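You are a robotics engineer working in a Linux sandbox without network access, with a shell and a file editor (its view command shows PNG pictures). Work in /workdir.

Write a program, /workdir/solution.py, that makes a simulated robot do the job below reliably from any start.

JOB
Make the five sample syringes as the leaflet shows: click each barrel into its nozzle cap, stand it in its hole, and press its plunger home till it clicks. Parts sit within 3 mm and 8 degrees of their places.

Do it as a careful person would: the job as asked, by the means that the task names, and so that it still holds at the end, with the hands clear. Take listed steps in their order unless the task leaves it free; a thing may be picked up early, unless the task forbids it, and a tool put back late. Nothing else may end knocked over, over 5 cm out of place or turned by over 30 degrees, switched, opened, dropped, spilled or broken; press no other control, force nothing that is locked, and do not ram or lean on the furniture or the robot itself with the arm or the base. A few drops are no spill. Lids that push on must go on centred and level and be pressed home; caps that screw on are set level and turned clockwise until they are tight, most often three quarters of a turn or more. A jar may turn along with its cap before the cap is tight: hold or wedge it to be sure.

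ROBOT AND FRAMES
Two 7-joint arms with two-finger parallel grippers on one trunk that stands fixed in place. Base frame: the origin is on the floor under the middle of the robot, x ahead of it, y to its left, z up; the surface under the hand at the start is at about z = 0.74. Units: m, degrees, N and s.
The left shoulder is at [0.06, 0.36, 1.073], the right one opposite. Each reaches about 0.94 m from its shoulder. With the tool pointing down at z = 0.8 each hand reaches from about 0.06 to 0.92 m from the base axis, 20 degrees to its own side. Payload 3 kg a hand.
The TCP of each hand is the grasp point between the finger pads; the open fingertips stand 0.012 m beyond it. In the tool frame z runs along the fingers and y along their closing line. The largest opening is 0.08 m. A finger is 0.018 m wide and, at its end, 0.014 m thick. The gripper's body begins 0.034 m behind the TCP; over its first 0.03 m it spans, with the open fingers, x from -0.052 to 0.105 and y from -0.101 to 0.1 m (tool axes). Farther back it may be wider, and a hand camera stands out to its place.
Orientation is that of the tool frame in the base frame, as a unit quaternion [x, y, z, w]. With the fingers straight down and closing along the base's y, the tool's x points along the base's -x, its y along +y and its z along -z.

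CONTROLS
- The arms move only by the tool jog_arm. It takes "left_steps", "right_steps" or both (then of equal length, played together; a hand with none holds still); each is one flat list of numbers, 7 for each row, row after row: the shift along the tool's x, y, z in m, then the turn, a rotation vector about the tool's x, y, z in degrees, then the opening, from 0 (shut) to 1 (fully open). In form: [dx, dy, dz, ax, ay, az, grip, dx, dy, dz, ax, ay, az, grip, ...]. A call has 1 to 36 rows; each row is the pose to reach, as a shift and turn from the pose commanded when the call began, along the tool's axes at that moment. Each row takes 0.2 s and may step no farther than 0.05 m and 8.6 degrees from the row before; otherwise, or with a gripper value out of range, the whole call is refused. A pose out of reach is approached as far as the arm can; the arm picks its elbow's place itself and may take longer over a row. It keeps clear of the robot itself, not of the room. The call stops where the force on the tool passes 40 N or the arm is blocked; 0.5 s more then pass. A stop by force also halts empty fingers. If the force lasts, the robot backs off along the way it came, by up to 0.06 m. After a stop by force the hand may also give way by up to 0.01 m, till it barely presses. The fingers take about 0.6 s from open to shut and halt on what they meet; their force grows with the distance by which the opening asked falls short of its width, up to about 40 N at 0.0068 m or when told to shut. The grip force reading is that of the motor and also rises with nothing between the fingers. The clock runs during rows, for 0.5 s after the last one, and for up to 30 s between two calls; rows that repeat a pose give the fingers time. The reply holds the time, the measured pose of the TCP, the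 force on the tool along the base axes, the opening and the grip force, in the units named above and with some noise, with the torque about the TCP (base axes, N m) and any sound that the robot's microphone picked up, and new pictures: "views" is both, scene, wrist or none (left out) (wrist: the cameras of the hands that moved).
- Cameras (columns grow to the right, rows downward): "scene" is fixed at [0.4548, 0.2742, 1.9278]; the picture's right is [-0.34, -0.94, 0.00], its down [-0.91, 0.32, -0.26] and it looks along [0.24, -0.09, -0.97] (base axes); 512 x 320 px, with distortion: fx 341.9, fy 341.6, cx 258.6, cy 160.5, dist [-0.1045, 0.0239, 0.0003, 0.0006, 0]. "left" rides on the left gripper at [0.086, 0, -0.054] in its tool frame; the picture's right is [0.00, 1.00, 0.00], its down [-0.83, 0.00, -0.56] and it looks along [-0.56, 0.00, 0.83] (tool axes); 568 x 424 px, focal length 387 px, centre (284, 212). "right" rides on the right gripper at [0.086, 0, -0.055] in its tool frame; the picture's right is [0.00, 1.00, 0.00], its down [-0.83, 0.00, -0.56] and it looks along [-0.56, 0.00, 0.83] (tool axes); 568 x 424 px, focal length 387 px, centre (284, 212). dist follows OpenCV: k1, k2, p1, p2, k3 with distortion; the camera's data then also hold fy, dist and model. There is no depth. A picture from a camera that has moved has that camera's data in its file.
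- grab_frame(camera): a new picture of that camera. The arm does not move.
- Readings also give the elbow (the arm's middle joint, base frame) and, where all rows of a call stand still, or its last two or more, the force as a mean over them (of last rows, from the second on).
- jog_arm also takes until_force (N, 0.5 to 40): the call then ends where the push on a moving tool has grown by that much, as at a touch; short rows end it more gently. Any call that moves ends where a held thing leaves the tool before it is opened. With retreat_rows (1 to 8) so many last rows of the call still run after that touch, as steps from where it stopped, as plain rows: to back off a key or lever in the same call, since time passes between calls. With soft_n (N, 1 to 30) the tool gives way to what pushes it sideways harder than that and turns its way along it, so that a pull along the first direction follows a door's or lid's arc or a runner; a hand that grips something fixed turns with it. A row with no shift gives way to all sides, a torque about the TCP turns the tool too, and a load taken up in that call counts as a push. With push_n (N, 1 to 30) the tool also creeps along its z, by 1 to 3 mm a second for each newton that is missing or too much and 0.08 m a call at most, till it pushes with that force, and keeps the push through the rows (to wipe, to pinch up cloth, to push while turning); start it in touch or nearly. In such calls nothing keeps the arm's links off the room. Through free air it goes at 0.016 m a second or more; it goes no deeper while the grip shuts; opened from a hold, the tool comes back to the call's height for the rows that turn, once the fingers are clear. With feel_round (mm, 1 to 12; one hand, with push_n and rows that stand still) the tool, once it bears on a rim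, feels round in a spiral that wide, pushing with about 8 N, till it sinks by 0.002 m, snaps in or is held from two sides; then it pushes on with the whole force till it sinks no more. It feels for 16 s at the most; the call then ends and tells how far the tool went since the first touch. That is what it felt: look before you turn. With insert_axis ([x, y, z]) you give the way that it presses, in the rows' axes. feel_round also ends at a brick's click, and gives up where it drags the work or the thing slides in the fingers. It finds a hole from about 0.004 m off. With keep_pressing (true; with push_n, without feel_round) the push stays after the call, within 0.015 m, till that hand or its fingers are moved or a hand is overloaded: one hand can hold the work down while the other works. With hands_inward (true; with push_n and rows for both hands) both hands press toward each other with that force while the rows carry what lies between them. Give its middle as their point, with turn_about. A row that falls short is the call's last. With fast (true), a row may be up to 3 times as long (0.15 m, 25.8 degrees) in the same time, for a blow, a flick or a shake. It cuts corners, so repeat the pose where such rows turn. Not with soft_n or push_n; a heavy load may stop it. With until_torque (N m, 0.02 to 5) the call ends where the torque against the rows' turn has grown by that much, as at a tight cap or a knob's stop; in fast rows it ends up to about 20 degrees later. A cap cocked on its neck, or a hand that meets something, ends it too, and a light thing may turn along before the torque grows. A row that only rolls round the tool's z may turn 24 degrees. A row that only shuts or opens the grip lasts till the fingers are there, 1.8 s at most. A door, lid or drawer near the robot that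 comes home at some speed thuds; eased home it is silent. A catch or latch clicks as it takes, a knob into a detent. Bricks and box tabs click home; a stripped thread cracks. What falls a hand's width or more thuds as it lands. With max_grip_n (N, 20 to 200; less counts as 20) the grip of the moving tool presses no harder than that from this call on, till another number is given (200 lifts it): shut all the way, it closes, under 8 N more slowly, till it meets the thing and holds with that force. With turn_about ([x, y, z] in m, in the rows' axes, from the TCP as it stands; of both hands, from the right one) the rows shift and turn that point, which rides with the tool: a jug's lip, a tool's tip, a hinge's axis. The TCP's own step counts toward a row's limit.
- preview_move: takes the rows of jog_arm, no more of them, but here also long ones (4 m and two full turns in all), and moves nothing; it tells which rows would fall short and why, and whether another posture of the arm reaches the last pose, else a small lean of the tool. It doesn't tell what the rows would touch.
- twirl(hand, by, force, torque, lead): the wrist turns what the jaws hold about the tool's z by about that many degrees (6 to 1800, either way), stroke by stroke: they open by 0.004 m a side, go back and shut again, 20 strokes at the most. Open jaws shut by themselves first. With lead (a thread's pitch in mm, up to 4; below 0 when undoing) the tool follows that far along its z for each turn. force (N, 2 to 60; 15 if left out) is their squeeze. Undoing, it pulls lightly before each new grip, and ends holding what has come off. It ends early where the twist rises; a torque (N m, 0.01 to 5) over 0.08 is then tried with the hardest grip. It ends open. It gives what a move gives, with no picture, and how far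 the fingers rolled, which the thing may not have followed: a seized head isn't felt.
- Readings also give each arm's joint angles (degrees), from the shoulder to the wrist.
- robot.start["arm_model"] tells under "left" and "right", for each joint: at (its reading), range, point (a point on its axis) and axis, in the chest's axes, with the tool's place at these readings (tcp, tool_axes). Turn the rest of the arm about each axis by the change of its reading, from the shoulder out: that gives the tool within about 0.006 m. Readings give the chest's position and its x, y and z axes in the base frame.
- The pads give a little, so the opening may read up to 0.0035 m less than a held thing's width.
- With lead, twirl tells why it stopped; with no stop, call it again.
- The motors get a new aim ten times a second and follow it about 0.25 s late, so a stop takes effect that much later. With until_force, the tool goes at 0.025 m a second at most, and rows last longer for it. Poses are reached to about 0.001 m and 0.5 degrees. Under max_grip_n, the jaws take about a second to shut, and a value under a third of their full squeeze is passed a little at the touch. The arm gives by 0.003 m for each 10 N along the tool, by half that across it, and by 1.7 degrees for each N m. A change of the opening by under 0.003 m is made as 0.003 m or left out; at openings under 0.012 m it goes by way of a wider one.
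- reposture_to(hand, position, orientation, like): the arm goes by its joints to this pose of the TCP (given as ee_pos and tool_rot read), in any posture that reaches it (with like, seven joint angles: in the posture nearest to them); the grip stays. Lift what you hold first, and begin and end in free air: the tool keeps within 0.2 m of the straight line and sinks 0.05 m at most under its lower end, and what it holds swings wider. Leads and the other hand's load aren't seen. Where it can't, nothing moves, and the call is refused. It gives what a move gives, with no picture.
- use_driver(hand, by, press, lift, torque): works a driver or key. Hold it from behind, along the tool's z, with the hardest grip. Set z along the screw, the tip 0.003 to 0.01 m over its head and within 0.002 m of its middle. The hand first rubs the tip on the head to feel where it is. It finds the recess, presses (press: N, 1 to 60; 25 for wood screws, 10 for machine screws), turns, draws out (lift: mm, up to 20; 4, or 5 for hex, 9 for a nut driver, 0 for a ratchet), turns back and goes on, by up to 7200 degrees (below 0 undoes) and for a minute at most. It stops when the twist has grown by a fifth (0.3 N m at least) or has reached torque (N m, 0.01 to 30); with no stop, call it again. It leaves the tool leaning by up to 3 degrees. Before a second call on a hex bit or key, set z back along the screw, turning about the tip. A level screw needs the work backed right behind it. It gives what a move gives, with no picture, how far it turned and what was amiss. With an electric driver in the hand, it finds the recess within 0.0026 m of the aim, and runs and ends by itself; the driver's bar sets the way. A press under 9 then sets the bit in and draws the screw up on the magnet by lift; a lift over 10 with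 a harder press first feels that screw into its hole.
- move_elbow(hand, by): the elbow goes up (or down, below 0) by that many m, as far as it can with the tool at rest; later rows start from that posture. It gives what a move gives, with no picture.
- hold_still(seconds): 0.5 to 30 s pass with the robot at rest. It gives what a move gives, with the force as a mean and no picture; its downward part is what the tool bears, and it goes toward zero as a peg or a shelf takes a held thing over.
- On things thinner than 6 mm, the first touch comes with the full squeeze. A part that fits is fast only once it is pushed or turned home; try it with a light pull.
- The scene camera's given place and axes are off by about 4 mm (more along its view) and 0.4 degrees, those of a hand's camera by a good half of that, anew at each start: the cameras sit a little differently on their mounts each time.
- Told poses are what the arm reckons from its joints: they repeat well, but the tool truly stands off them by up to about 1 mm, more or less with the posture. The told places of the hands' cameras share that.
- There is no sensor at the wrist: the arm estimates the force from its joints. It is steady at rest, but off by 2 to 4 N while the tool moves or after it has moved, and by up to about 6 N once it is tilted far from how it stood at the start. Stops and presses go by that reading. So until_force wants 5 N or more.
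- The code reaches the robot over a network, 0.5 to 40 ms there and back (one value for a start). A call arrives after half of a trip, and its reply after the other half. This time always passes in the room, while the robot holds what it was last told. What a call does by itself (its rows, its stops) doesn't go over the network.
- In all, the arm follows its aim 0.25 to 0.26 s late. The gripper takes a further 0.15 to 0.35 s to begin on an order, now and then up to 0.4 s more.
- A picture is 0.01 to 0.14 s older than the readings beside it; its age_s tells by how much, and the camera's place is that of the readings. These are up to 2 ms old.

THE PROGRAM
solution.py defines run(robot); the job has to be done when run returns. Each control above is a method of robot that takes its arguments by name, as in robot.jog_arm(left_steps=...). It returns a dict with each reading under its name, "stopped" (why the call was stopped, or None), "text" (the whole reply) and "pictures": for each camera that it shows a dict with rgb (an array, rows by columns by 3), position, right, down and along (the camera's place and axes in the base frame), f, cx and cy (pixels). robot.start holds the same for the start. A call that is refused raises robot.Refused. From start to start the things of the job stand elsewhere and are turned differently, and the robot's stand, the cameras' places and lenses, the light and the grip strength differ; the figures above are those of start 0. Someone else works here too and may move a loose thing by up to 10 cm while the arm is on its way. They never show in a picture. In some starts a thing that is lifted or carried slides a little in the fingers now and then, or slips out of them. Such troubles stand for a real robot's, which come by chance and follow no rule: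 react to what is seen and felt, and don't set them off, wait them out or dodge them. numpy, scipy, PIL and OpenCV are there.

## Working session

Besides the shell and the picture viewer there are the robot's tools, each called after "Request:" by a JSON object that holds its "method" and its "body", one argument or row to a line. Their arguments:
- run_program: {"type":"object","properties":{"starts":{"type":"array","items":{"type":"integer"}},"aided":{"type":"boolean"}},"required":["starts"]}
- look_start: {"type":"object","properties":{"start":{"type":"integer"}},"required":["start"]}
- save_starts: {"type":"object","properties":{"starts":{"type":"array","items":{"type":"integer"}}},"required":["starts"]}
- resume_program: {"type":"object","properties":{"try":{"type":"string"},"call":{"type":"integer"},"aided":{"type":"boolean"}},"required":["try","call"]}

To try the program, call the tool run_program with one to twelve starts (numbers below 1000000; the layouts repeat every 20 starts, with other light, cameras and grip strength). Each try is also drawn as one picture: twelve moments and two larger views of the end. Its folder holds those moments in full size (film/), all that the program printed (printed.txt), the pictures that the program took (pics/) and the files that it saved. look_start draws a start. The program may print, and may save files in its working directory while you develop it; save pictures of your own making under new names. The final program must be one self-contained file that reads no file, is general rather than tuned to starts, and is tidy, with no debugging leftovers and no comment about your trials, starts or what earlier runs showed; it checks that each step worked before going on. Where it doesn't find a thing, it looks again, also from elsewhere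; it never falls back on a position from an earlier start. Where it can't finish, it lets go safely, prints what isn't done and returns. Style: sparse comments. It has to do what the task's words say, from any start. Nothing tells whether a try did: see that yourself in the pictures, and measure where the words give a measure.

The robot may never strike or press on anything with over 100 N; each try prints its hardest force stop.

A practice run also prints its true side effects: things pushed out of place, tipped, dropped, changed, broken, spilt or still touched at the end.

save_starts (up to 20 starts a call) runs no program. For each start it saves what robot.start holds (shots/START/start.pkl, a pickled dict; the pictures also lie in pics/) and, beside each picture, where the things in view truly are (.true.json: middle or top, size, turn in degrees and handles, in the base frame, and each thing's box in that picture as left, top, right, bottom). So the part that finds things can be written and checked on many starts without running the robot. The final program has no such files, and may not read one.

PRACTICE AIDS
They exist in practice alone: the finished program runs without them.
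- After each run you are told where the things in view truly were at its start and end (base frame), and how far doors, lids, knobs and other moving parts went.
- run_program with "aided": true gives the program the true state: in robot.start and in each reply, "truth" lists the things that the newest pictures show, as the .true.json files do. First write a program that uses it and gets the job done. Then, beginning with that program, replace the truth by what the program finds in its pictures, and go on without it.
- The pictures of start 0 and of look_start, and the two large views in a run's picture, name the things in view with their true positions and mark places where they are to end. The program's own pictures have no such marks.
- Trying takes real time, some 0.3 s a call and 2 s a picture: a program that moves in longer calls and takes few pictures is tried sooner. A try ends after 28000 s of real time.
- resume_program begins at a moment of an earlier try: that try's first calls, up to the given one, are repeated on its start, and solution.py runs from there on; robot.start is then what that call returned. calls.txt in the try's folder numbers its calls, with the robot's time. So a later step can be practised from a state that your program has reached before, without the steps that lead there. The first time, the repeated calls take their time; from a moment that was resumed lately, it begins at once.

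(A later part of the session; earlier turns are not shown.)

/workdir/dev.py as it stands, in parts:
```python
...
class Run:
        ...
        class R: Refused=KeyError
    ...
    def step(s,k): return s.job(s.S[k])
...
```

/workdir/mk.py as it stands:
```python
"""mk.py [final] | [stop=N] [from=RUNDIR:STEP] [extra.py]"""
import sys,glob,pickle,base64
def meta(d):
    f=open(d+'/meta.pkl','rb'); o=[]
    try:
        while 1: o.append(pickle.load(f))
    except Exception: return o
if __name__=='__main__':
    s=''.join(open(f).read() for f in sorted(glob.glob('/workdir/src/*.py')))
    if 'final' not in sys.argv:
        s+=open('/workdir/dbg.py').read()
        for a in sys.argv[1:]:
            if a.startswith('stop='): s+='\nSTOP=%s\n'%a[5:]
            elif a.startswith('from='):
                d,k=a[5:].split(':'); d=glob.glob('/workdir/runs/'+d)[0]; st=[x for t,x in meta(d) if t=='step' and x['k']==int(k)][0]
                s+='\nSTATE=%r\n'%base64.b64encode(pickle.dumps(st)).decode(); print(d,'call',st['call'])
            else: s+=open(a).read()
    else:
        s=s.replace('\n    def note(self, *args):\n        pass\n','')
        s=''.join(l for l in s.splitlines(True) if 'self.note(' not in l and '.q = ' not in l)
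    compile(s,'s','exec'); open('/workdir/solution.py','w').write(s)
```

Request:
{"method": "run_program", "body": {
  "starts": [402,403,405,406,407,409,410,411,412,416,418,419]
}}

```text
start 402: the program ran to its end; ended at 1300 s after 821 calls; force stops 0; side effects: none; picture: runs/020_start402/film.png
truly, at the start (base frame, m): nozzle cap middle [0.589, -0.114, 0.753], turned -22.0 degrees; nozzle cap middle [0.607, -0.151, 0.753], turned -84.0 degrees; nozzle cap middle [0.851, 0.012, 0.753], turned 44.0 degrees; nozzle cap middle [0.801, 0.124, 0.753], turned -119.0 degrees; nozzle cap middle [0.784, 0.003, 0.753], turned -163.0 degrees; five millilitre barrel middle [0.886, 0.472, 0.749], turned 118.0 degrees; plunger middle [0.654, -0.118, 0.779], turned -47.0 degrees; ten millilitre barrel middle [0.577, 0.264, 0.751], turned 7.0 degrees; plunger middle [0.752, -0.365, 0.8], turned -94.0 degrees; twenty millilitre barrel middle [0.673, 0.082, 0.753], turned 165.0 degrees; plunger middle [0.649, -0.241, 0.795], turned -56.0 degrees; thirty millilitre barrel middle [0.649, 0.15, 0.759], turned -166.0 degrees; plunger middle [0.642, -0.496, 0.799], turned 5.0 degrees; sixty millilitre barrel middle [0.807, 0.333, 0.757], turned 38.0 degrees; plunger middle [0.52, -0.155, 0.808], turned -74.0 degrees; cap holder middle [0.6, 0.05, 0.749], turned -90.0 degrees
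truly, at the end (base frame, m): nozzle cap middle [0.73, 0.158, 0.757], turned -17.0 degrees; nozzle cap middle [0.73, 0.104, 0.757], turned -23.0 degrees; nozzle cap middle [0.73, 0.049, 0.757], turned 53.0 degrees; nozzle cap middle [0.73, -0.004, 0.757], turned -119.0 degrees; nozzle cap middle [0.73, -0.058, 0.757], turned -116.0 degrees; five millilitre barrel middle [0.73, 0.158, 0.797], turned -172.0 degrees; plunger middle [0.731, 0.158, 0.812], turned 144.0 degrees; ten millilitre barrel middle [0.73, 0.104, 0.81], turned -150.0 degrees; plunger middle [0.73, 0.104, 0.825], turned -132.0 degrees; twenty millilitre barrel middle [0.73, 0.05, 0.813], turned -171.0 degrees; plunger middle [0.73, 0.05, 0.828], turned -127.0 degrees; thirty millilitre barrel middle [0.73, -0.004, 0.817], turned 125.0 degrees; plunger middle [0.73, -0.004, 0.832], turned -41.0 degrees; sixty millilitre barrel middle [0.73, -0.058, 0.826], turned -146.0 degrees; plunger middle [0.73, -0.058, 0.841], turned 167.0 degrees; barrel holder middle [0.68, 0.385, 0.758], turned -90.0 degrees
All five syringes are made.
steps 40 calls 821 pics 133 clock 1300.4 cpu 214

start 403: the program ran to its end; ended at 1240 s after 782 calls; force stops 0; side effects: none; picture: runs/020_start403/film.png
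truly, at the start (base frame, m): nozzle cap middle [0.535, 0.314, 0.753], turned -88.0 degrees; nozzle cap middle [0.612, 0.254, 0.753], turned -173.0 degrees; nozzle cap middle [0.659, 0.009, 0.753], turned -18.0 degrees; nozzle cap middle [0.559, 0.315, 0.753], turned 18.0 degrees; nozzle cap middle [0.652, 0.212, 0.753], turned -60.0 degrees; five millilitre barrel middle [0.734, 0.298, 0.749], turned -88.0 degrees; plunger middle [0.767, -0.24, 0.779], turned -24.0 degrees; ten millilitre barrel middle [0.583, 0.447, 0.751], turned 37.0 degrees; plunger middle [0.68, -0.343, 0.8], turned -90.0 degrees; twenty millilitre barrel middle [0.602, 0.297, 0.753], turned -46.0 degrees; plunger middle [0.669, 0.092, 0.795], turned -18.0 degrees; thirty millilitre barrel middle [0.678, 0.633, 0.755], turned -56.0 degrees; plunger middle [0.6, -0.37, 0.799], turned -163.0 degrees; sixty millilitre barrel middle [0.803, 0.499, 0.757], turned -52.0 degrees; plunger middle [0.588, -0.152, 0.808], turned 163.0 degrees; plunger holder middle [0.68, -0.235, 0.757], turned -90.0 degrees
truly, at the end (base frame, m): nozzle cap middle [0.73, 0.208, 0.757], turned -112.0 degrees; nozzle cap middle [0.73, 0.154, 0.757], turned -149.0 degrees; nozzle cap middle [0.73, 0.1, 0.757], turned -79.0 degrees; nozzle cap middle [0.73, 0.046, 0.757], turned 30.0 degrees; nozzle cap middle [0.73, -0.008, 0.757], turned 23.0 degrees; five millilitre barrel middle [0.73, 0.208, 0.797], turned -56.0 degrees; plunger middle [0.73, 0.208, 0.812], turned -69.0 degrees; ten millilitre barrel middle [0.73, 0.154, 0.81], turned -174.0 degrees; plunger middle [0.73, 0.154, 0.825], turned 172.0 degrees; twenty millilitre barrel middle [0.73, 0.1, 0.813], turned -121.0 degrees; plunger middle [0.73, 0.1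, 0.828], turned -89.0 degrees; thirty millilitre barrel middle [0.73, 0.046, 0.817], turned -178.0 degrees; plunger middle [0.73, 0.046, 0.832], turned 134.0 degrees; sixty millilitre barrel middle [0.73, -0.008, 0.826], turned -120.0 degrees; plunger middle [0.73, -0.008, 0.841], turned 45.0 degrees; barrel holder middle [0.68, 0.435, 0.758], turned -90.0 degrees
All five syringes are made.
steps 39 calls 781 pics 127 clock 1240.0 cpu 219

start 405: the program ran to its end; ended at 1418 s after 848 calls; force stops 0; side effects: none; picture: runs/020_start405/film.png
truly, at the start (base frame, m): nozzle cap middle [0.658, -0.1, 0.753], turned 109.0 degrees; nozzle cap middle [0.67, 0.018, 0.753], turned 117.0 degrees; nozzle cap middle [0.654, 0.108, 0.753], turned 166.0 degrees; nozzle cap middle [0.565, 0.307, 0.753], turned -106.0 degrees; nozzle cap middle [0.533, -0.095, 0.753], turned -111.0 degrees; five millilitre barrel middle [0.778, 0.438, 0.749], turned -71.0 degrees; plunger middle [0.768, -0.1, 0.779], turned -65.0 degrees; ten millilitre barrel middle [0.749, 0.32, 0.751], turned -144.0 degrees; plunger middle [0.674, -0.376, 0.8], turned -89.0 degrees; twenty millilitre barrel middle [0.606, 0.39, 0.753], turned 50.0 degrees; plunger middle [0.69, -0.462, 0.795], turned 85.0 degrees; thirty millilitre barrel middle [0.809, 0.206, 0.755], turned -127.0 degrees; plunger middle [0.596, -0.172, 0.799], turned 158.0 degrees; sixty millilitre barrel middle [0.593, 0.234, 0.757], turned -37.0 degrees; plunger middle [0.6, -0.459, 0.808], turned 31.0 degrees; plunger holder middle [0.672, -0.268, 0.757], turned -89.0 degrees
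truly, at the end (base frame, m): nozzle cap middle [0.729, 0.158, 0.757], turned -6.0 degrees; nozzle cap middle [0.73, 0.104, 0.757], turned 141.0 degrees; nozzle cap middle [0.73, 0.05, 0.757], turned 129.0 degrees; nozzle cap middle [0.73, -0.004, 0.757], turned -24.0 degrees; nozzle cap middle [0.73, -0.058, 0.757], turned -50.0 degrees; five millilitre barrel middle [0.73, 0.158, 0.797], turned 165.0 degrees; plunger middle [0.73, 0.158, 0.812], turned -180.0 degrees; ten millilitre barrel middle [0.73, 0.104, 0.81], turned -138.0 degrees; plunger middle [0.73, 0.104, 0.825], turned 21.0 degrees; twenty millilitre barrel middle [0.73, 0.05, 0.813], turned -175.0 degrees; plunger middle [0.73, 0.05, 0.828], turned 19.0 degrees; thirty millilitre barrel middle [0.73, -0.004, 0.817], turned -125.0 degrees; plunger middle [0.73, -0.004, 0.832], turned 70.0 degrees; sixty millilitre barrel middle [0.73, -0.058, 0.826], turned -149.0 degrees; plunger middle [0.731, -0.058, 0.841], turned -44.0 degrees; barrel holder middle [0.68, 0.385, 0.758], turned -90.0 degrees
All five syringes are made.
steps 44 calls 847 pics 142 clock 1417.6 cpu 292

start 406: the program ran to its end; ended at 1221 s after 744 calls; force stops 0; side effects: none; picture: runs/020_start406/film.png
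truly, at the start (base frame, m): nozzle cap middle [0.659, -0.1, 0.753], turned -72.0 degrees; nozzle cap middle [0.562, -0.238, 0.753], turned 156.0 degrees; nozzle cap middle [0.664, 0.116, 0.753], turned -34.0 degrees; nozzle cap middle [0.625, -0.175, 0.753], turned -21.0 degrees; nozzle cap middle [0.742, 0.231, 0.753], turned -85.0 degrees; five millilitre barrel middle [0.613, 0.238, 0.749], turned 138.0 degrees; plunger middle [0.851, -0.202, 0.779], turned 48.0 degrees; ten millilitre barrel middle [0.568, 0.332, 0.751], turned -3.0 degrees; plunger middle [0.69, -0.423, 0.8], turned -88.0 degrees; twenty millilitre barrel middle [0.812, 0.215, 0.753], turned 180.0 degrees; plunger middle [0.85, -0.48, 0.795], turned -60.0 degrees; thirty millilitre barrel middle [0.71, 0.526, 0.755], turned 125.0 degrees; plunger middle [0.567, -0.484, 0.799], turned 38.0 degrees; sixty millilitre barrel middle [0.678, 0.004, 0.758], turned -178.0 degrees; plunger middle [0.577, -0.313, 0.808], turned -49.0 degrees; barrel holder middle [0.68, 0.335, 0.758], turned -90.0 degrees
truly, at the end (base frame, m): nozzle cap middle [0.729, 0.108, 0.757], turned -158.0 degrees; nozzle cap middle [0.73, 0.054, 0.757], turned -179.0 degrees; nozzle cap middle [0.73, 0.0, 0.757], turned 27.0 degrees; nozzle cap middle [0.73, -0.054, 0.757], turned -56.0 degrees; nozzle cap middle [0.73, -0.108, 0.757], turned -46.0 degrees; five millilitre barrel middle [0.73, 0.108, 0.797], turned 172.0 degrees; plunger middle [0.73, 0.108, 0.812], turned 95.0 degrees; ten millilitre barrel middle [0.73, 0.054, 0.81], turned -138.0 degrees; plunger middle [0.73, 0.054, 0.825], turned 177.0 degrees; twenty millilitre barrel middle [0.73, 0.0, 0.813], turned -137.0 degrees; plunger middle [0.73,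 0.0, 0.828], turned 28.0 degrees; thirty millilitre barrel middle [0.73, -0.054, 0.817], turned -131.0 degrees; plunger middle [0.73, -0.054, 0.832], turned -10.0 degrees; sixty millilitre barrel middle [0.731, -0.108, 0.826], turned 27.0 degrees; plunger middle [0.731, -0.108, 0.841], turned -135.0 degrees; barrel holder middle [0.68, 0.335, 0.758], turned -90.0 degrees
Trying again: the 60 ml barrel slipped out of the fingers.
All five syringes are made.
steps 39 calls 744 pics 121 clock 1221.0 cpu 221

start 407: the program ran to its end; ended at 1144 s after 723 calls; force stops 0; side effects: none; picture: runs/020_start407/film.png
truly, at the start (base frame, m): nozzle cap middle [0.623, 0.167, 0.753], turned 96.0 degrees; nozzle cap middle [0.514, 0.055, 0.753], turned 114.0 degrees; nozzle cap middle [0.661, 0.034, 0.753], turned -113.0 degrees; nozzle cap middle [0.795, -0.022, 0.753], turned 75.0 degrees; nozzle cap middle [0.527, 0.063, 0.753], turned -52.0 degrees; five millilitre barrel middle [0.769, 0.125, 0.749], turned -144.0 degrees; plunger middle [0.749, -0.5, 0.779], turned 97.0 degrees; ten millilitre barrel middle [0.848, 0.382, 0.751], turned 173.0 degrees; plunger middle [0.674, -0.474, 0.8], turned -94.0 degrees; twenty millilitre barrel middle [0.602, 0.453, 0.753], turned 114.0 degrees; plunger middle [0.624, -0.549, 0.795], turned -13.0 degrees; thirty millilitre barrel middle [0.812, 0.209, 0.755], turned -157.0 degrees; plunger middle [0.575, -0.481, 0.799], turned 120.0 degrees; sixty millilitre barrel middle [0.566, 0.164, 0.757], turned -176.0 degrees; plunger middle [0.559, -0.275, 0.808], turned -81.0 degrees; plunger holder middle [0.681, -0.366, 0.757], turned -94.0 degrees
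truly, at the end (base frame, m): nozzle cap middle [0.73, 0.058, 0.757], turned 93.0 degrees; nozzle cap middle [0.73, 0.004, 0.757], turned -162.0 degrees; nozzle cap middle [0.73, -0.049, 0.757], turned -104.0 degrees; nozzle cap middle [0.73, -0.104, 0.757], turned 51.0 degrees; nozzle cap middle [0.73, -0.158, 0.757], turned 116.0 degrees; five millilitre barrel middle [0.73, 0.058, 0.797], turned 112.0 degrees; plunger middle [0.73, 0.058, 0.812], turned -173.0 degrees; ten millilitre barrel middle [0.73, 0.004, 0.81], turned -138.0 degrees; plunger middle [0.73, 0.004, 0.825], turned 146.0 degrees; twenty millilitre barrel middle [0.73, -0.05, 0.813], turned -153.0 degrees; plunger middle [0.73, -0.05, 0.828], turned -82.0 degrees; thirty millilitre barrel middle [0.73, -0.104, 0.817], turned -155.0 degrees; plunger middle [0.73, -0.104, 0.832], turned 43.0 degrees; sixty millilitre barrel middle [0.73, -0.158, 0.826], turned 6.0 degrees; plunger middle [0.73, -0.158, 0.841], turned -145.0 degrees; plunger holder middle [0.681, -0.366, 0.757], turned -94.0 degrees
All five syringes are made.
steps 37 calls 723 pics 118 clock 1143.7 cpu 184

start 409: the program ran to its end; ended at 1286 s after 802 calls; force stops 0; side effects: none; picture: runs/020_start409/film.png
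truly, at the start (base frame, m): nozzle cap middle [0.739, -0.06, 0.753], turned 129.0 degrees; nozzle cap middle [0.74, 0.13, 0.753], turned -68.0 degrees; nozzle cap middle [0.609, 0.162, 0.753], turned -120.0 degrees; nozzle cap middle [0.713, -0.021, 0.753], turned 81.0 degrees; nozzle cap middle [0.838, -0.075, 0.753], turned -119.0 degrees; five millilitre barrel middle [0.81, 0.534, 0.749], turned -93.0 degrees; plunger middle [0.648, -0.273, 0.779], turned 48.0 degrees; ten millilitre barrel middle [0.83, 0.39, 0.751], turned 160.0 degrees; plunger middle [0.724, -0.439, 0.8], turned -91.0 degrees; twenty millilitre barrel middle [0.824, 0.233, 0.753], turned 117.0 degrees; plunger middle [0.916, -0.37, 0.795], turned 91.0 degrees; thirty millilitre barrel middle [0.612, 0.358, 0.755], turned -114.0 degrees; plunger middle [0.704, -0.18, 0.799], turned 129.0 degrees; sixty millilitre barrel middle [0.651, 0.482, 0.757], turned -66.0 degrees; plunger middle [0.807, -0.216, 0.808], turned 63.0 degrees; plunger holder middle [0.725, -0.331, 0.757], turned -91.0 degrees
truly, at the end (base frame, m): nozzle cap middle [0.78, 0.108, 0.757], turned 90.0 degrees; nozzle cap middle [0.78, 0.054, 0.757], turned -79.0 degrees; nozzle cap middle [0.78, 0.0, 0.757], turned -50.0 degrees; nozzle cap middle [0.78, -0.054, 0.757], turned 48.0 degrees; nozzle cap middle [0.78, -0.108, 0.757], turned -144.0 degrees; five millilitre barrel middle [0.78, 0.108, 0.797], turned -153.0 degrees; plunger middle [0.78, 0.108, 0.812], turned 12.0 degrees; ten millilitre barrel middle [0.78, 0.054, 0.81], turned -137.0 degrees; plunger middle [0.78, 0.054, 0.825], turned -121.0 degrees; twenty millilitre barrel middle [0.78, 0.0, 0.813], turned -151.0 degrees; plunger middle [0.78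, 0.0, 0.828], turned 134.0 degrees; thirty millilitre barrel middle [0.78, -0.054, 0.817], turned -166.0 degrees; plunger middle [0.78, -0.054, 0.832], turned 180.0 degrees; sixty millilitre barrel middle [0.78, -0.108, 0.826], turned -157.0 degrees; plunger middle [0.78, -0.108, 0.841], turned 27.0 degrees
All five syringes are made.
steps 41 calls 802 pics 132 clock 1286.4 cpu 196

start 410: the program ran to its end; ended at 1185 s after 754 calls; force stops 0; side effects: none; picture: runs/020_start410/film.png
truly, at the start (base frame, m): nozzle cap middle [0.607, 0.209, 0.753], turned 120.0 degrees; nozzle cap middle [0.592, -0.326, 0.753], turned -151.0 degrees; nozzle cap middle [0.675, 0.294, 0.753], turned -98.0 degrees; nozzle cap middle [0.824, 0.018, 0.753], turned -85.0 degrees; nozzle cap middle [0.714, -0.074, 0.753], turned 98.0 degrees; five millilitre barrel middle [0.717, 0.133, 0.749], turned -15.0 degrees; plunger middle [0.619, -0.108, 0.779], turned 176.0 degrees; ten millilitre barrel middle [0.792, 0.241, 0.751], turned -173.0 degrees; plunger middle [0.697, -0.375, 0.8], turned -86.0 degrees; twenty millilitre barrel middle [0.846, 0.461, 0.753], turned 19.0 degrees; plunger middle [0.806, -0.496, 0.795], turned 140.0 degrees; thirty millilitre barrel middle [0.646, 0.445, 0.755], turned -171.0 degrees; plunger middle [0.82, -0.389, 0.799], turned -28.0 degrees; sixty millilitre barrel middle [0.669, 0.537, 0.757], turned 88.0 degrees; plunger middle [0.829, -0.176, 0.808], turned 126.0 degrees; plunger holder middle [0.69, -0.267, 0.757], turned -86.0 degrees
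truly, at the end (base frame, m): nozzle cap middle [0.78, 0.158, 0.757], turned 101.0 degrees; nozzle cap middle [0.78, 0.104, 0.757], turned -163.0 degrees; nozzle cap middle [0.78, 0.05, 0.757], turned -50.0 degrees; nozzle cap middle [0.78, -0.004, 0.757], turned -132.0 degrees; nozzle cap middle [0.78, -0.058, 0.757], turned 72.0 degrees; five millilitre barrel middle [0.78, 0.158, 0.797], turned -176.0 degrees; plunger middle [0.781, 0.158, 0.812], turned 138.0 degrees; ten millilitre barrel middle [0.78, 0.104, 0.81], turned -48.0 degrees; plunger middle [0.78, 0.104, 0.825], turned -88.0 degrees; twenty millilitre barrel middle [0.78, 0.05, 0.813], turned -151.0 degrees; plunger middle [0.78, 0.05, 0.828], turned 163.0 degrees; thirty millilitre barrel middle [0.78, -0.004, 0.817], turned -145.0 degrees; plunger middle [0.78, -0.004, 0.832], turned 75.0 degrees; sixty millilitre barrel middle [0.78, -0.058, 0.826], turned -152.0 degrees; plunger middle [0.78, -0.058, 0.841], turned 103.0 degrees
All five syringes are made.
steps 37 calls 751 pics 116 clock 1184.8 cpu 199

start 411: the program ran to its end; ended at 1494 s after 887 calls; force stops 0; side effects: none; picture: runs/020_start411/film.png
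truly, at the start (base frame, m): nozzle cap middle [0.616, 0.348, 0.753], turned -115.0 degrees; nozzle cap middle [0.53, 0.221, 0.753], turned 78.0 degrees; nozzle cap middle [0.682, 0.023, 0.753], turned 56.0 degrees; nozzle cap middle [0.725, 0.34, 0.748], turned 178.0 degrees; nozzle cap middle [0.64, 0.013, 0.753], turned -4.0 degrees; five millilitre barrel middle [0.57, 0.35, 0.749], turned 7.0 degrees; plunger middle [0.642, -0.414, 0.779], turned 77.0 degrees; ten millilitre barrel middle [0.587, 0.395, 0.751], turned 69.0 degrees; plunger middle [0.668, -0.299, 0.8], turned -70.0 degrees; twenty millilitre barrel middle [0.787, 0.152, 0.753], turned -158.0 degrees; plunger middle [0.68, 0.135, 0.795], turned -7.0 degrees; thirty millilitre barrel middle [0.802, 0.569, 0.755], turned 167.0 degrees; plunger middle [0.82, -0.389, 0.799], turned 138.0 degrees; sixty millilitre barrel middle [0.768, 0.426, 0.757], turned 173.0 degrees; plunger middle [0.841, -0.187, 0.808], turned -130.0 degrees; plunger holder middle [0.632, -0.197, 0.757], turned -70.0 degrees
truly, at the end (base frame, m): nozzle cap middle [0.73, 0.258, 0.757], turned -113.0 degrees; nozzle cap middle [0.73, 0.204, 0.757], turned 158.0 degrees; nozzle cap middle [0.73, 0.15, 0.757], turned -1.0 degrees; nozzle cap middle [0.73, 0.096, 0.757], turned -6.0 degrees; nozzle cap middle [0.73, 0.042, 0.757], turned 79.0 degrees; five millilitre barrel middle [0.73, 0.258, 0.797], turned -171.0 degrees; plunger middle [0.731, 0.258, 0.812], turned 84.0 degrees; ten millilitre barrel middle [0.73, 0.204, 0.81], turned 27.0 degrees; plunger middle [0.73, 0.204, 0.825], turned -136.0 degrees; twenty millilitre barrel middle [0.73, 0.15, 0.813], turned 152.0 degrees; plunger middle [0.73, 0.15, 0.828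], turned 18.0 degrees; thirty millilitre barrel middle [0.73, 0.096, 0.817], turned -178.0 degrees; plunger middle [0.73, 0.096, 0.832], turned -131.0 degrees; sixty millilitre barrel middle [0.73, 0.042, 0.826], turned -79.0 degrees; plunger middle [0.73, 0.042, 0.841], turned -121.0 degrees; barrel holder middle [0.68, 0.485, 0.758], turned -90.0 degrees
Trying again: the 30 ml plunger has shifted in the fingers.
All five syringes are made.
steps 47 calls 887 pics 145 clock 1494.1 cpu 300

start 412: the program ran to its end; ended at 1144 s after 730 calls; force stops 0; side effects: none; picture: runs/020_start412/film.png
truly, at the start (base frame, m): nozzle cap middle [0.544, 0.321, 0.753], turned -39.0 degrees; nozzle cap middle [0.786, -0.075, 0.753], turned -37.0 degrees; nozzle cap middle [0.627, 0.047, 0.753], turned -86.0 degrees; nozzle cap middle [0.586, 0.339, 0.753], turned -164.0 degrees; nozzle cap middle [0.63, 0.235, 0.753], turned -138.0 degrees; five millilitre barrel middle [0.608, 0.299, 0.749], turned 93.0 degrees; plunger middle [0.588, -0.325, 0.779], turned 6.0 degrees; ten millilitre barrel middle [0.579, 0.454, 0.751], turned 160.0 degrees; plunger middle [0.645, -0.357, 0.8], turned -93.0 degrees; twenty millilitre barrel middle [0.853, 0.369, 0.753], turned -12.0 degrees; plunger middle [0.68, 0.042, 0.795], turned 58.0 degrees; thirty millilitre barrel middle [0.807, 0.621, 0.755], turned -8.0 degrees; plunger middle [0.57, -0.248, 0.799], turned -117.0 degrees; sixty millilitre barrel middle [0.654, 0.662, 0.757], turned -41.0 degrees; plunger middle [0.828, -0.336, 0.808], turned -86.0 degrees; plunger holder middle [0.65, -0.25, 0.757], turned -93.0 degrees
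truly, at the end (base frame, m): nozzle cap middle [0.73, 0.208, 0.757], turned -18.0 degrees; nozzle cap middle [0.73, 0.154, 0.757], turned -71.0 degrees; nozzle cap middle [0.729, 0.1, 0.757], turned -145.0 degrees; nozzle cap middle [0.73, 0.046, 0.757], turned -172.0 degrees; nozzle cap middle [0.73, -0.008, 0.757], turned -54.0 degrees; five millilitre barrel middle [0.73, 0.208, 0.797], turned -180.0 degrees; plunger middle [0.73, 0.208, 0.812], turned -45.0 degrees; ten millilitre barrel middle [0.73, 0.154, 0.81], turned -136.0 degrees; plunger middle [0.73, 0.154, 0.825], turned -148.0 degrees; twenty millilitre barrel middle [0.73, 0.1, 0.813], turned -177.0 degrees; plunger middle [0.73, 0.1, 0.828], turned 79.0 degrees; thirty millilitre barrel middle [0.73, 0.046, 0.817], turned 142.0 degrees; plunger middle [0.73, 0.046, 0.832], turned 127.0 degrees; sixty millilitre barrel middle [0.73, -0.008, 0.826], turned -82.0 degrees; plunger middle [0.73, -0.008, 0.841], turned -67.0 degrees; barrel holder middle [0.684, 0.419, 0.758], turned -90.0 degrees
All five syringes are made.
steps 35 calls 729 pics 116 clock 1144.1 cpu 180

start 416: the program ran to its end; ended at 1506 s after 878 calls; force stops 0; side effects: none; picture: runs/020_start416/film.png
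truly, at the start (base frame, m): nozzle cap middle [0.57, 0.303, 0.753], turned 149.0 degrees; nozzle cap middle [0.639, -0.229, 0.753], turned 46.0 degrees; nozzle cap middle [0.657, 0.123, 0.747], turned -122.0 degrees; nozzle cap middle [0.827, 0.137, 0.753], turned -47.0 degrees; nozzle cap middle [0.66, 0.058, 0.753], turned 96.0 degrees; five millilitre barrel middle [0.783, -0.003, 0.749], turned -147.0 degrees; ten millilitre barrel middle [0.672, 0.161, 0.751], turned 179.0 degrees; plunger middle [0.776, -0.322, 0.8], turned -98.0 degrees; twenty millilitre barrel middle [0.746, 0.329, 0.753], turned -15.0 degrees; plunger middle [0.55, -0.319, 0.795], turned -22.0 degrees; thirty millilitre barrel middle [0.59, 0.237, 0.755], turned 129.0 degrees; plunger middle [0.703, -0.14, 0.799], turned -75.0 degrees; sixty millilitre barrel middle [0.826, 0.262, 0.757], turned -172.0 degrees; plunger middle [0.628, -0.408, 0.808], turned -129.0 degrees; barrel holder middle [0.68, 0.385, 0.758], turned -90.0 degrees; cap holder middle [0.6, 0.05, 0.749], turned -90.0 degrees
truly, at the end (base frame, m): nozzle cap middle [0.73, 0.158, 0.757], turned 173.0 degrees; nozzle cap middle [0.73, 0.104, 0.757], turned 23.0 degrees; nozzle cap middle [0.731, 0.05, 0.757], turned 50.0 degrees; nozzle cap middle [0.73, -0.004, 0.757], turned -36.0 degrees; nozzle cap middle [0.73, -0.058, 0.757], turned 133.0 degrees; five millilitre barrel middle [0.73, 0.158, 0.797], turned 30.0 degrees; plunger middle [0.73, 0.158, 0.812], turned 138.0 degrees; ten millilitre barrel middle [0.73, 0.104, 0.81], turned -150.0 degrees; plunger middle [0.73, 0.104, 0.825], turned -45.0 degrees; twenty millilitre barrel middle [0.731, 0.05, 0.813], turned -163.0 degrees; plunger middle [0.731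, 0.05, 0.828], turned -147.0 degrees; thirty millilitre barrel middle [0.73, -0.004, 0.817], turned -151.0 degrees; plunger middle [0.73, -0.004, 0.832], turned -80.0 degrees; sixty millilitre barrel middle [0.73, -0.058, 0.826], turned -174.0 degrees; plunger middle [0.73, -0.058, 0.841], turned 138.0 degrees; barrel holder middle [0.68, 0.385, 0.758], turned -90.0 degrees
Trying again: the 20 ml cap is the other way round.
All five syringes are made.
steps 48 calls 877 pics 141 clock 1506.0 cpu 341

start 418: the program ran to its end; ended at 1234 s after 749 calls; force stops 0; side effects: none; picture: runs/020_start418/film.png
truly, at the start (base frame, m): nozzle cap middle [0.544, 0.393, 0.753], turned -123.0 degrees; nozzle cap middle [0.558, -0.205, 0.753], turned -47.0 degrees; nozzle cap middle [0.673, 0.038, 0.753], turned -168.0 degrees; nozzle cap middle [0.672, 0.262, 0.753], turned -145.0 degrees; nozzle cap middle [0.537, 0.056, 0.753], turned -135.0 degrees; five millilitre barrel middle [0.752, 0.326, 0.749], turned 96.0 degrees; plunger middle [0.754, -0.193, 0.779], turned -124.0 degrees; ten millilitre barrel middle [0.758, 0.367, 0.751], turned 122.0 degrees; plunger middle [0.68, -0.293, 0.8], turned -90.0 degrees; twenty millilitre barrel middle [0.734, 0.416, 0.761], turned 95.0 degrees; plunger middle [0.55, -0.024, 0.795], turned 85.0 degrees; thirty millilitre barrel middle [0.754, 0.495, 0.755], turned -4.0 degrees; plunger middle [0.613, -0.237, 0.799], turned -164.0 degrees; sixty millilitre barrel middle [0.782, 0.645, 0.757], turned 28.0 degrees; plunger middle [0.829, -0.12, 0.808], turned -146.0 degrees; cap holder middle [0.6, 0.15, 0.749], turned -90.0 degrees
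truly, at the end (base frame, m): nozzle cap middle [0.73, 0.258, 0.757], turned -135.0 degrees; nozzle cap middle [0.73, 0.204, 0.757], turned -63.0 degrees; nozzle cap middle [0.73, 0.15, 0.757], turned -131.0 degrees; nozzle cap middle [0.73, 0.096, 0.757], turned -60.0 degrees; nozzle cap middle [0.73, 0.042, 0.757], turned -63.0 degrees; five millilitre barrel middle [0.73, 0.258, 0.797], turned 52.0 degrees; plunger middle [0.73, 0.258, 0.812], turned -180.0 degrees; ten millilitre barrel middle [0.73, 0.204, 0.81], turned -91.0 degrees; plunger middle [0.73, 0.204, 0.825], turned -166.0 degrees; twenty millilitre barrel middle [0.73, 0.15, 0.813], turned 117.0 degrees; plunger middle [0.73, 0.15, 0.828], turned 46.0 degrees; thirty millilitre barrel middle [0.73, 0.096, 0.817], turned -41.0 degrees; plunger middle [0.73, 0.096, 0.832], turned 155.0 degrees; sixty millilitre barrel middle [0.73, 0.042, 0.826], turned -143.0 degrees; plunger middle [0.73, 0.042, 0.841], turned -146.0 degrees; barrel holder middle [0.63, 0.507, 0.758], turned -80.0 degrees
Trying again: the 10 ml barrel is not where it was.
All five syringes are made.
steps 37 calls 749 pics 122 clock 1233.5 cpu 222

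start 419: the program ran to its end; ended at 1377 s after 883 calls; force stops 0; side effects: none; picture: runs/020_start419/film.png
truly, at the start (base frame, m): nozzle cap middle [0.777, -0.15, 0.753], turned -111.0 degrees; nozzle cap middle [0.684, -0.106, 0.753], turned 117.0 degrees; nozzle cap middle [0.726, 0.141, 0.753], turned -106.0 degrees; nozzle cap middle [0.632, 0.401, 0.753], turned 66.0 degrees; nozzle cap middle [0.609, 0.231, 0.753], turned -118.0 degrees; five millilitre barrel middle [0.744, 0.067, 0.779], turned -165.0 degrees; plunger middle [0.608, -0.173, 0.779], turned 21.0 degrees; ten millilitre barrel middle [0.667, 0.393, 0.766], turned -131.0 degrees; plunger middle [0.691, -0.386, 0.8], turned -90.0 degrees; twenty millilitre barrel middle [0.672, 0.263, 0.753], turned 23.0 degrees; plunger middle [0.832, -0.21, 0.795], turned -101.0 degrees; thirty millilitre barrel middle [0.653, 0.58, 0.755], turned 174.0 degrees; plunger middle [0.622, -0.275, 0.799], turned 153.0 degrees; sixty millilitre barrel middle [0.82, 0.323, 0.757], turned -1.0 degrees; plunger middle [0.725, -0.054, 0.808], turned 98.0 degrees; barrel holder middle [0.73, 0.385, 0.758], turned -90.0 degrees
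truly, at the end (base frame, m): nozzle cap middle [0.78, 0.158, 0.757], turned -157.0 degrees; nozzle cap middle [0.78, 0.104, 0.757], turned 45.0 degrees; nozzle cap middle [0.78, 0.05, 0.757], turned -94.0 degrees; nozzle cap middle [0.78, -0.004, 0.757], turned 82.0 degrees; nozzle cap middle [0.78, -0.058, 0.757], turned -29.0 degrees; five millilitre barrel middle [0.78, 0.158, 0.797], turned -127.0 degrees; plunger middle [0.78, 0.158, 0.812], turned -18.0 degrees; ten millilitre barrel middle [0.78, 0.104, 0.81], turned -179.0 degrees; plunger middle [0.78, 0.105, 0.825], turned -134.0 degrees; twenty millilitre barrel middle [0.78, 0.05, 0.813], turned -129.0 degrees; plunger middle [0.78, 0.05, 0.828], turned -91.0 degrees; thirty millilitre barrel middle [0.78, -0.004, 0.817], turned -170.0 degrees; plunger middle [0.78, -0.004, 0.832], turned 115.0 degrees; sixty millilitre barrel middle [0.78, -0.058, 0.826], turned -110.0 degrees; plunger middle [0.78, -0.058, 0.841], turned 85.0 degrees
All five syringes are made.
steps 39 calls 883 pics 146 clock 1377.0 cpu 223
```

```bash
cd /workdir; for d in runs/019_* runs/020_*; do echo $d snaps $(grep -c "snap" $d/log.txt) pushes $(grep -c "^  push" $d/log.txt) withsnap $(grep "^  push" $d/log.txt | grep -c snap) pressedTrue $(grep "^  pressed" $d/log.txt | grep -c True) other: $(grep -o "thud\|crack\|knock" $d/log.txt | sort | uniq -c); done; grep -B22 -A14 "SETBACK.*slipped" runs/020_start406/log.txt | cut -c1-160
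```

```text
runs/019_start219 snaps 20 pushes 10 withsnap 10 pressedTrue 5 other:
runs/019_start300 snaps 20 pushes 10 withsnap 10 pressedTrue 5 other:
runs/019_start301 snaps 20 pushes 10 withsnap 10 pressedTrue 5 other:
runs/019_start304 snaps 20 pushes 10 withsnap 10 pressedTrue 5 other:
runs/019_start306 snaps 20 pushes 10 withsnap 10 pressedTrue 5 other:
runs/019_start308 snaps 20 pushes 10 withsnap 10 pressedTrue 5 other:
runs/019_start313 snaps 20 pushes 10 withsnap 10 pressedTrue 5 other:
runs/019_start314 snaps 20 pushes 10 withsnap 10 pressedTrue 5 other:
runs/019_start315 snaps 20 pushes 10 withsnap 10 pressedTrue 5 other:
runs/019_start317 snaps 20 pushes 10 withsnap 10 pressedTrue 5 other:
runs/020_start402 snaps 20 pushes 10 withsnap 10 pressedTrue 5 other:
runs/020_start403 snaps 20 pushes 10 withsnap 10 pressedTrue 5 other:
runs/020_start405 snaps 20 pushes 10 withsnap 10 pressedTrue 5 other:
runs/020_start406 snaps 20 pushes 10 withsnap 10 pressedTrue 5 other:
runs/020_start407 snaps 20 pushes 10 withsnap 10 pressedTrue 5 other:
runs/020_start409 snaps 20 pushes 10 withsnap 10 pressedTrue 5 other:
runs/020_start410 snaps 20 pushes 10 withsnap 10 pressedTrue 5 other:
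runs/020_start411 snaps 20 pushes 10 withsnap 10 pressedTrue 5 other:
runs/020_start412 snaps 20 pushes 10 withsnap 10 pressedTrue 5 other:
runs/020_start416 snaps 20 pushes 10 withsnap 10 pressedTrue 5 other:
runs/020_start418 snaps 20 pushes 10 withsnap 10 pressedTrue 5 other:
runs/020_start419 snaps 20 pushes 10 withsnap 10 pressedTrue 5 other:
      pic 12 right
      c44 rep r [ 599.1 -399.2 1049.4] F [0.2, 1.2, 0.6] w 0.0801   
      pic 13 right
      c47 rep r [ 709.1 -439.4 1035.2] F [0.4, -0.2, 0.6] w 0.0801   
      pic 14 right
      c50 rep r [ 709.  -599.2 1035.1] F [0.1, -0.1, 0.8] w 0.0801   
      pic 15 right
surveyed; mounts [ 3.   -1.5   3.92] [-0.09  0.12 -0.08] [-1.6  -0.57  0.58] [-0.23 -0.06  0.21]
STEP 0 call 52 clock 72.2 cpu 36 held None
  plan 0.5 60 ml barrel right pinch [0.68 0.   0.76] [ 0.63 -0.43]
      c53 rep r [684.5 -22.7 917.5] F [-0.5, 0.5, -0.4] w 0.0801   
      pic 16 right
      c56 rep r [680.5 -61.9 882. ] F [-0.4, 0.6, 0.7] w 0.0801   
      pic 17 right
      c59 jog r [680.1 -60.5 882.3] F [0.0, 0.2, 0.1] w 0.0253   
      c60 jog r [680.  -60.9 841.7] F [0.1, 0.5, 0.9] w 0.0253 5  
      c61 jog r [679.7 -61.3 801.5] F [0.3, -0.3, 0.6] w 0.0253 5  
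      c62 jog r [679.8 -61.5 793.9] F [-0.4, 0.1, 0.5] w 0.0253 5  
      c63 jog r [679.7 -60.8 787.5] F [-1.3, -0.2, 2.3] w 0.0252 5  
      c64 jog r [679.9 -60.5 787.6] F [-0.9, 0.5, 3.4] w 0.0024   
      c65 jog r [679.6 -60.6 801.6] F [0.8, 0.8, -1.8] w 0.0024   
      c66 jog r [679.8 -60.6 868.4] F [-1.0, -0.1, -0.8] w 0.0   stopped in row 7 (right hand): the held thing left the tool; the commanded pose is now the meas
  SETBACK the 60 ml barrel slipped out of the fingers
STEP 1 call 66 clock 127.5 cpu 62 held None
      c67 rep r [ 419.5 -420.4 1100.3] F [0.7, 0.4, 0.2] w 0.0   
      c68 rep l [ 596.3   79.7 1049.4] F [0.5, -1.4, -2.5] w 0.0801   
      pic 18 left
      c71 rep l [ 764.2   67.4 1047.9] F [-1.4, -0.2, 0.2] w 0.0801   
      pic 19 left
      c74 rep l [ 420.   420.1 1100. ] F [0.2, -2.2, -1.7] w 0.0801   
      c75 rep r [ 596.5  -79.6 1048.8] F [-0.3, 0.1, 0.0] w 0.0   
      c76 jog r [ 596.5  -79.9 1049. ] F [-0.6, 0.0, 0.2] w 0.0796   
      pic 20 right
      c79 rep r [ 763.9  -92.5 1047.6] F [-0.2, -0.7, -0.4] w 0.0796   
      pic 21 right
STEP 2 call 81 clock 154.6 cpu 64 held None
  plan 0.3 60 ml barrel right pinch [0.67 0.01 0.76] [ 0.8  -0.43]
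```

View /workdir/runs/020_start416/film.png

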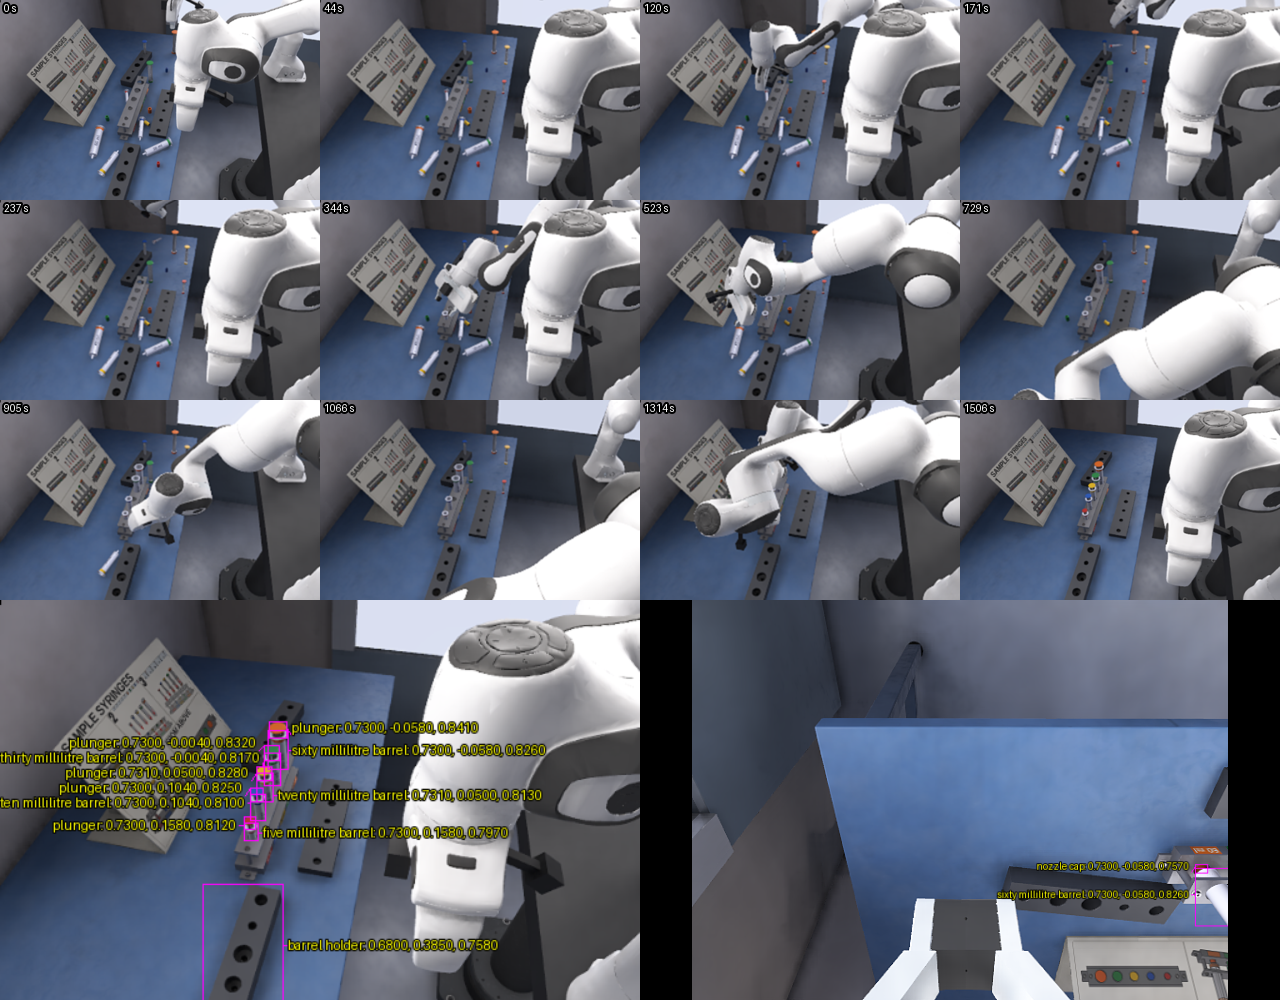

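```bash
cd /workdir && grep -H "SETBACK" runs/01[6-9]_*/log.txt runs/020_*/log.txt | sed 's/runs.//; s/.log.txt: *SETBACK//' | uniq -c; cat > tmoved.py <<'E'
from dev import *
import collections
by=collections.defaultdict(list)
for d in sorted(glob.glob('runs/01[5-9]_*')+glob.glob('runs/02*_*')):
    n=d.split('/')[1]
    try: R=Run(n); j=R.step(0)
    except Exception: continue
    by[int(n.split('start')[1])%20].append((n,{k:t.place for k,t in j.by.items() if t.T is not None}))
for l,runs in sorted(by.items()):
    for k in runs[0][1]:
        P=np.array([r[1].get(k,np.zeros(3)) for r in runs]); m=np.median(P,0)
        for (n,_),p in zip(runs,P):
            if np.linalg.norm(p-m)>.005: print(l,len(runs),n,k,(p-m)*1e3)
E
python tmoved.py
```

```text
      6 017_start108 the left arm has no clear way
      1 017_start115 the 20 ml plunger has shifted in the fingers
      1 017_start118 there is no room to grip the 5 ml barrel
      1 017_start119 there is no room to grip the 5 ml barrel
      1 018_start203 the 30 ml barrel slipped out of the fingers
      1 018_start216 the 20 ml cap is the other way round
      1 018_start218 the 10 ml barrel is not where it was
      1 018_start218 the 10 ml plunger is not where it was
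      1 018_start219 the 60 ml cap did not stay on the nozzle
      1 018_start219 the 60 ml cap is not where it was
     13 018_start219 the 60 ml cap met something on its way down
      1 018_start219 the 60 ml barrel is not where it was
      6 019_start306 the fingers did not close on the 60 ml barrel
      1 019_start306 the 30 ml barrel slipped out of the fingers
      1 019_start308 the 30 ml barrel did not go into the rack
      1 019_start313 the 20 ml barrel has shifted in the fingers
      1 019_start313 the 5 ml plunger has shifted in the fingers
      1 019_start317 the 60 ml barrel slipped out of the fingers
      1 020_start406 the 60 ml barrel slipped out of the fingers
      1 020_start411 the 30 ml plunger has shifted in the fingers
      1 020_start416 the 20 ml cap is the other way round
      1 020_start418 the 10 ml barrel is not where it was
```

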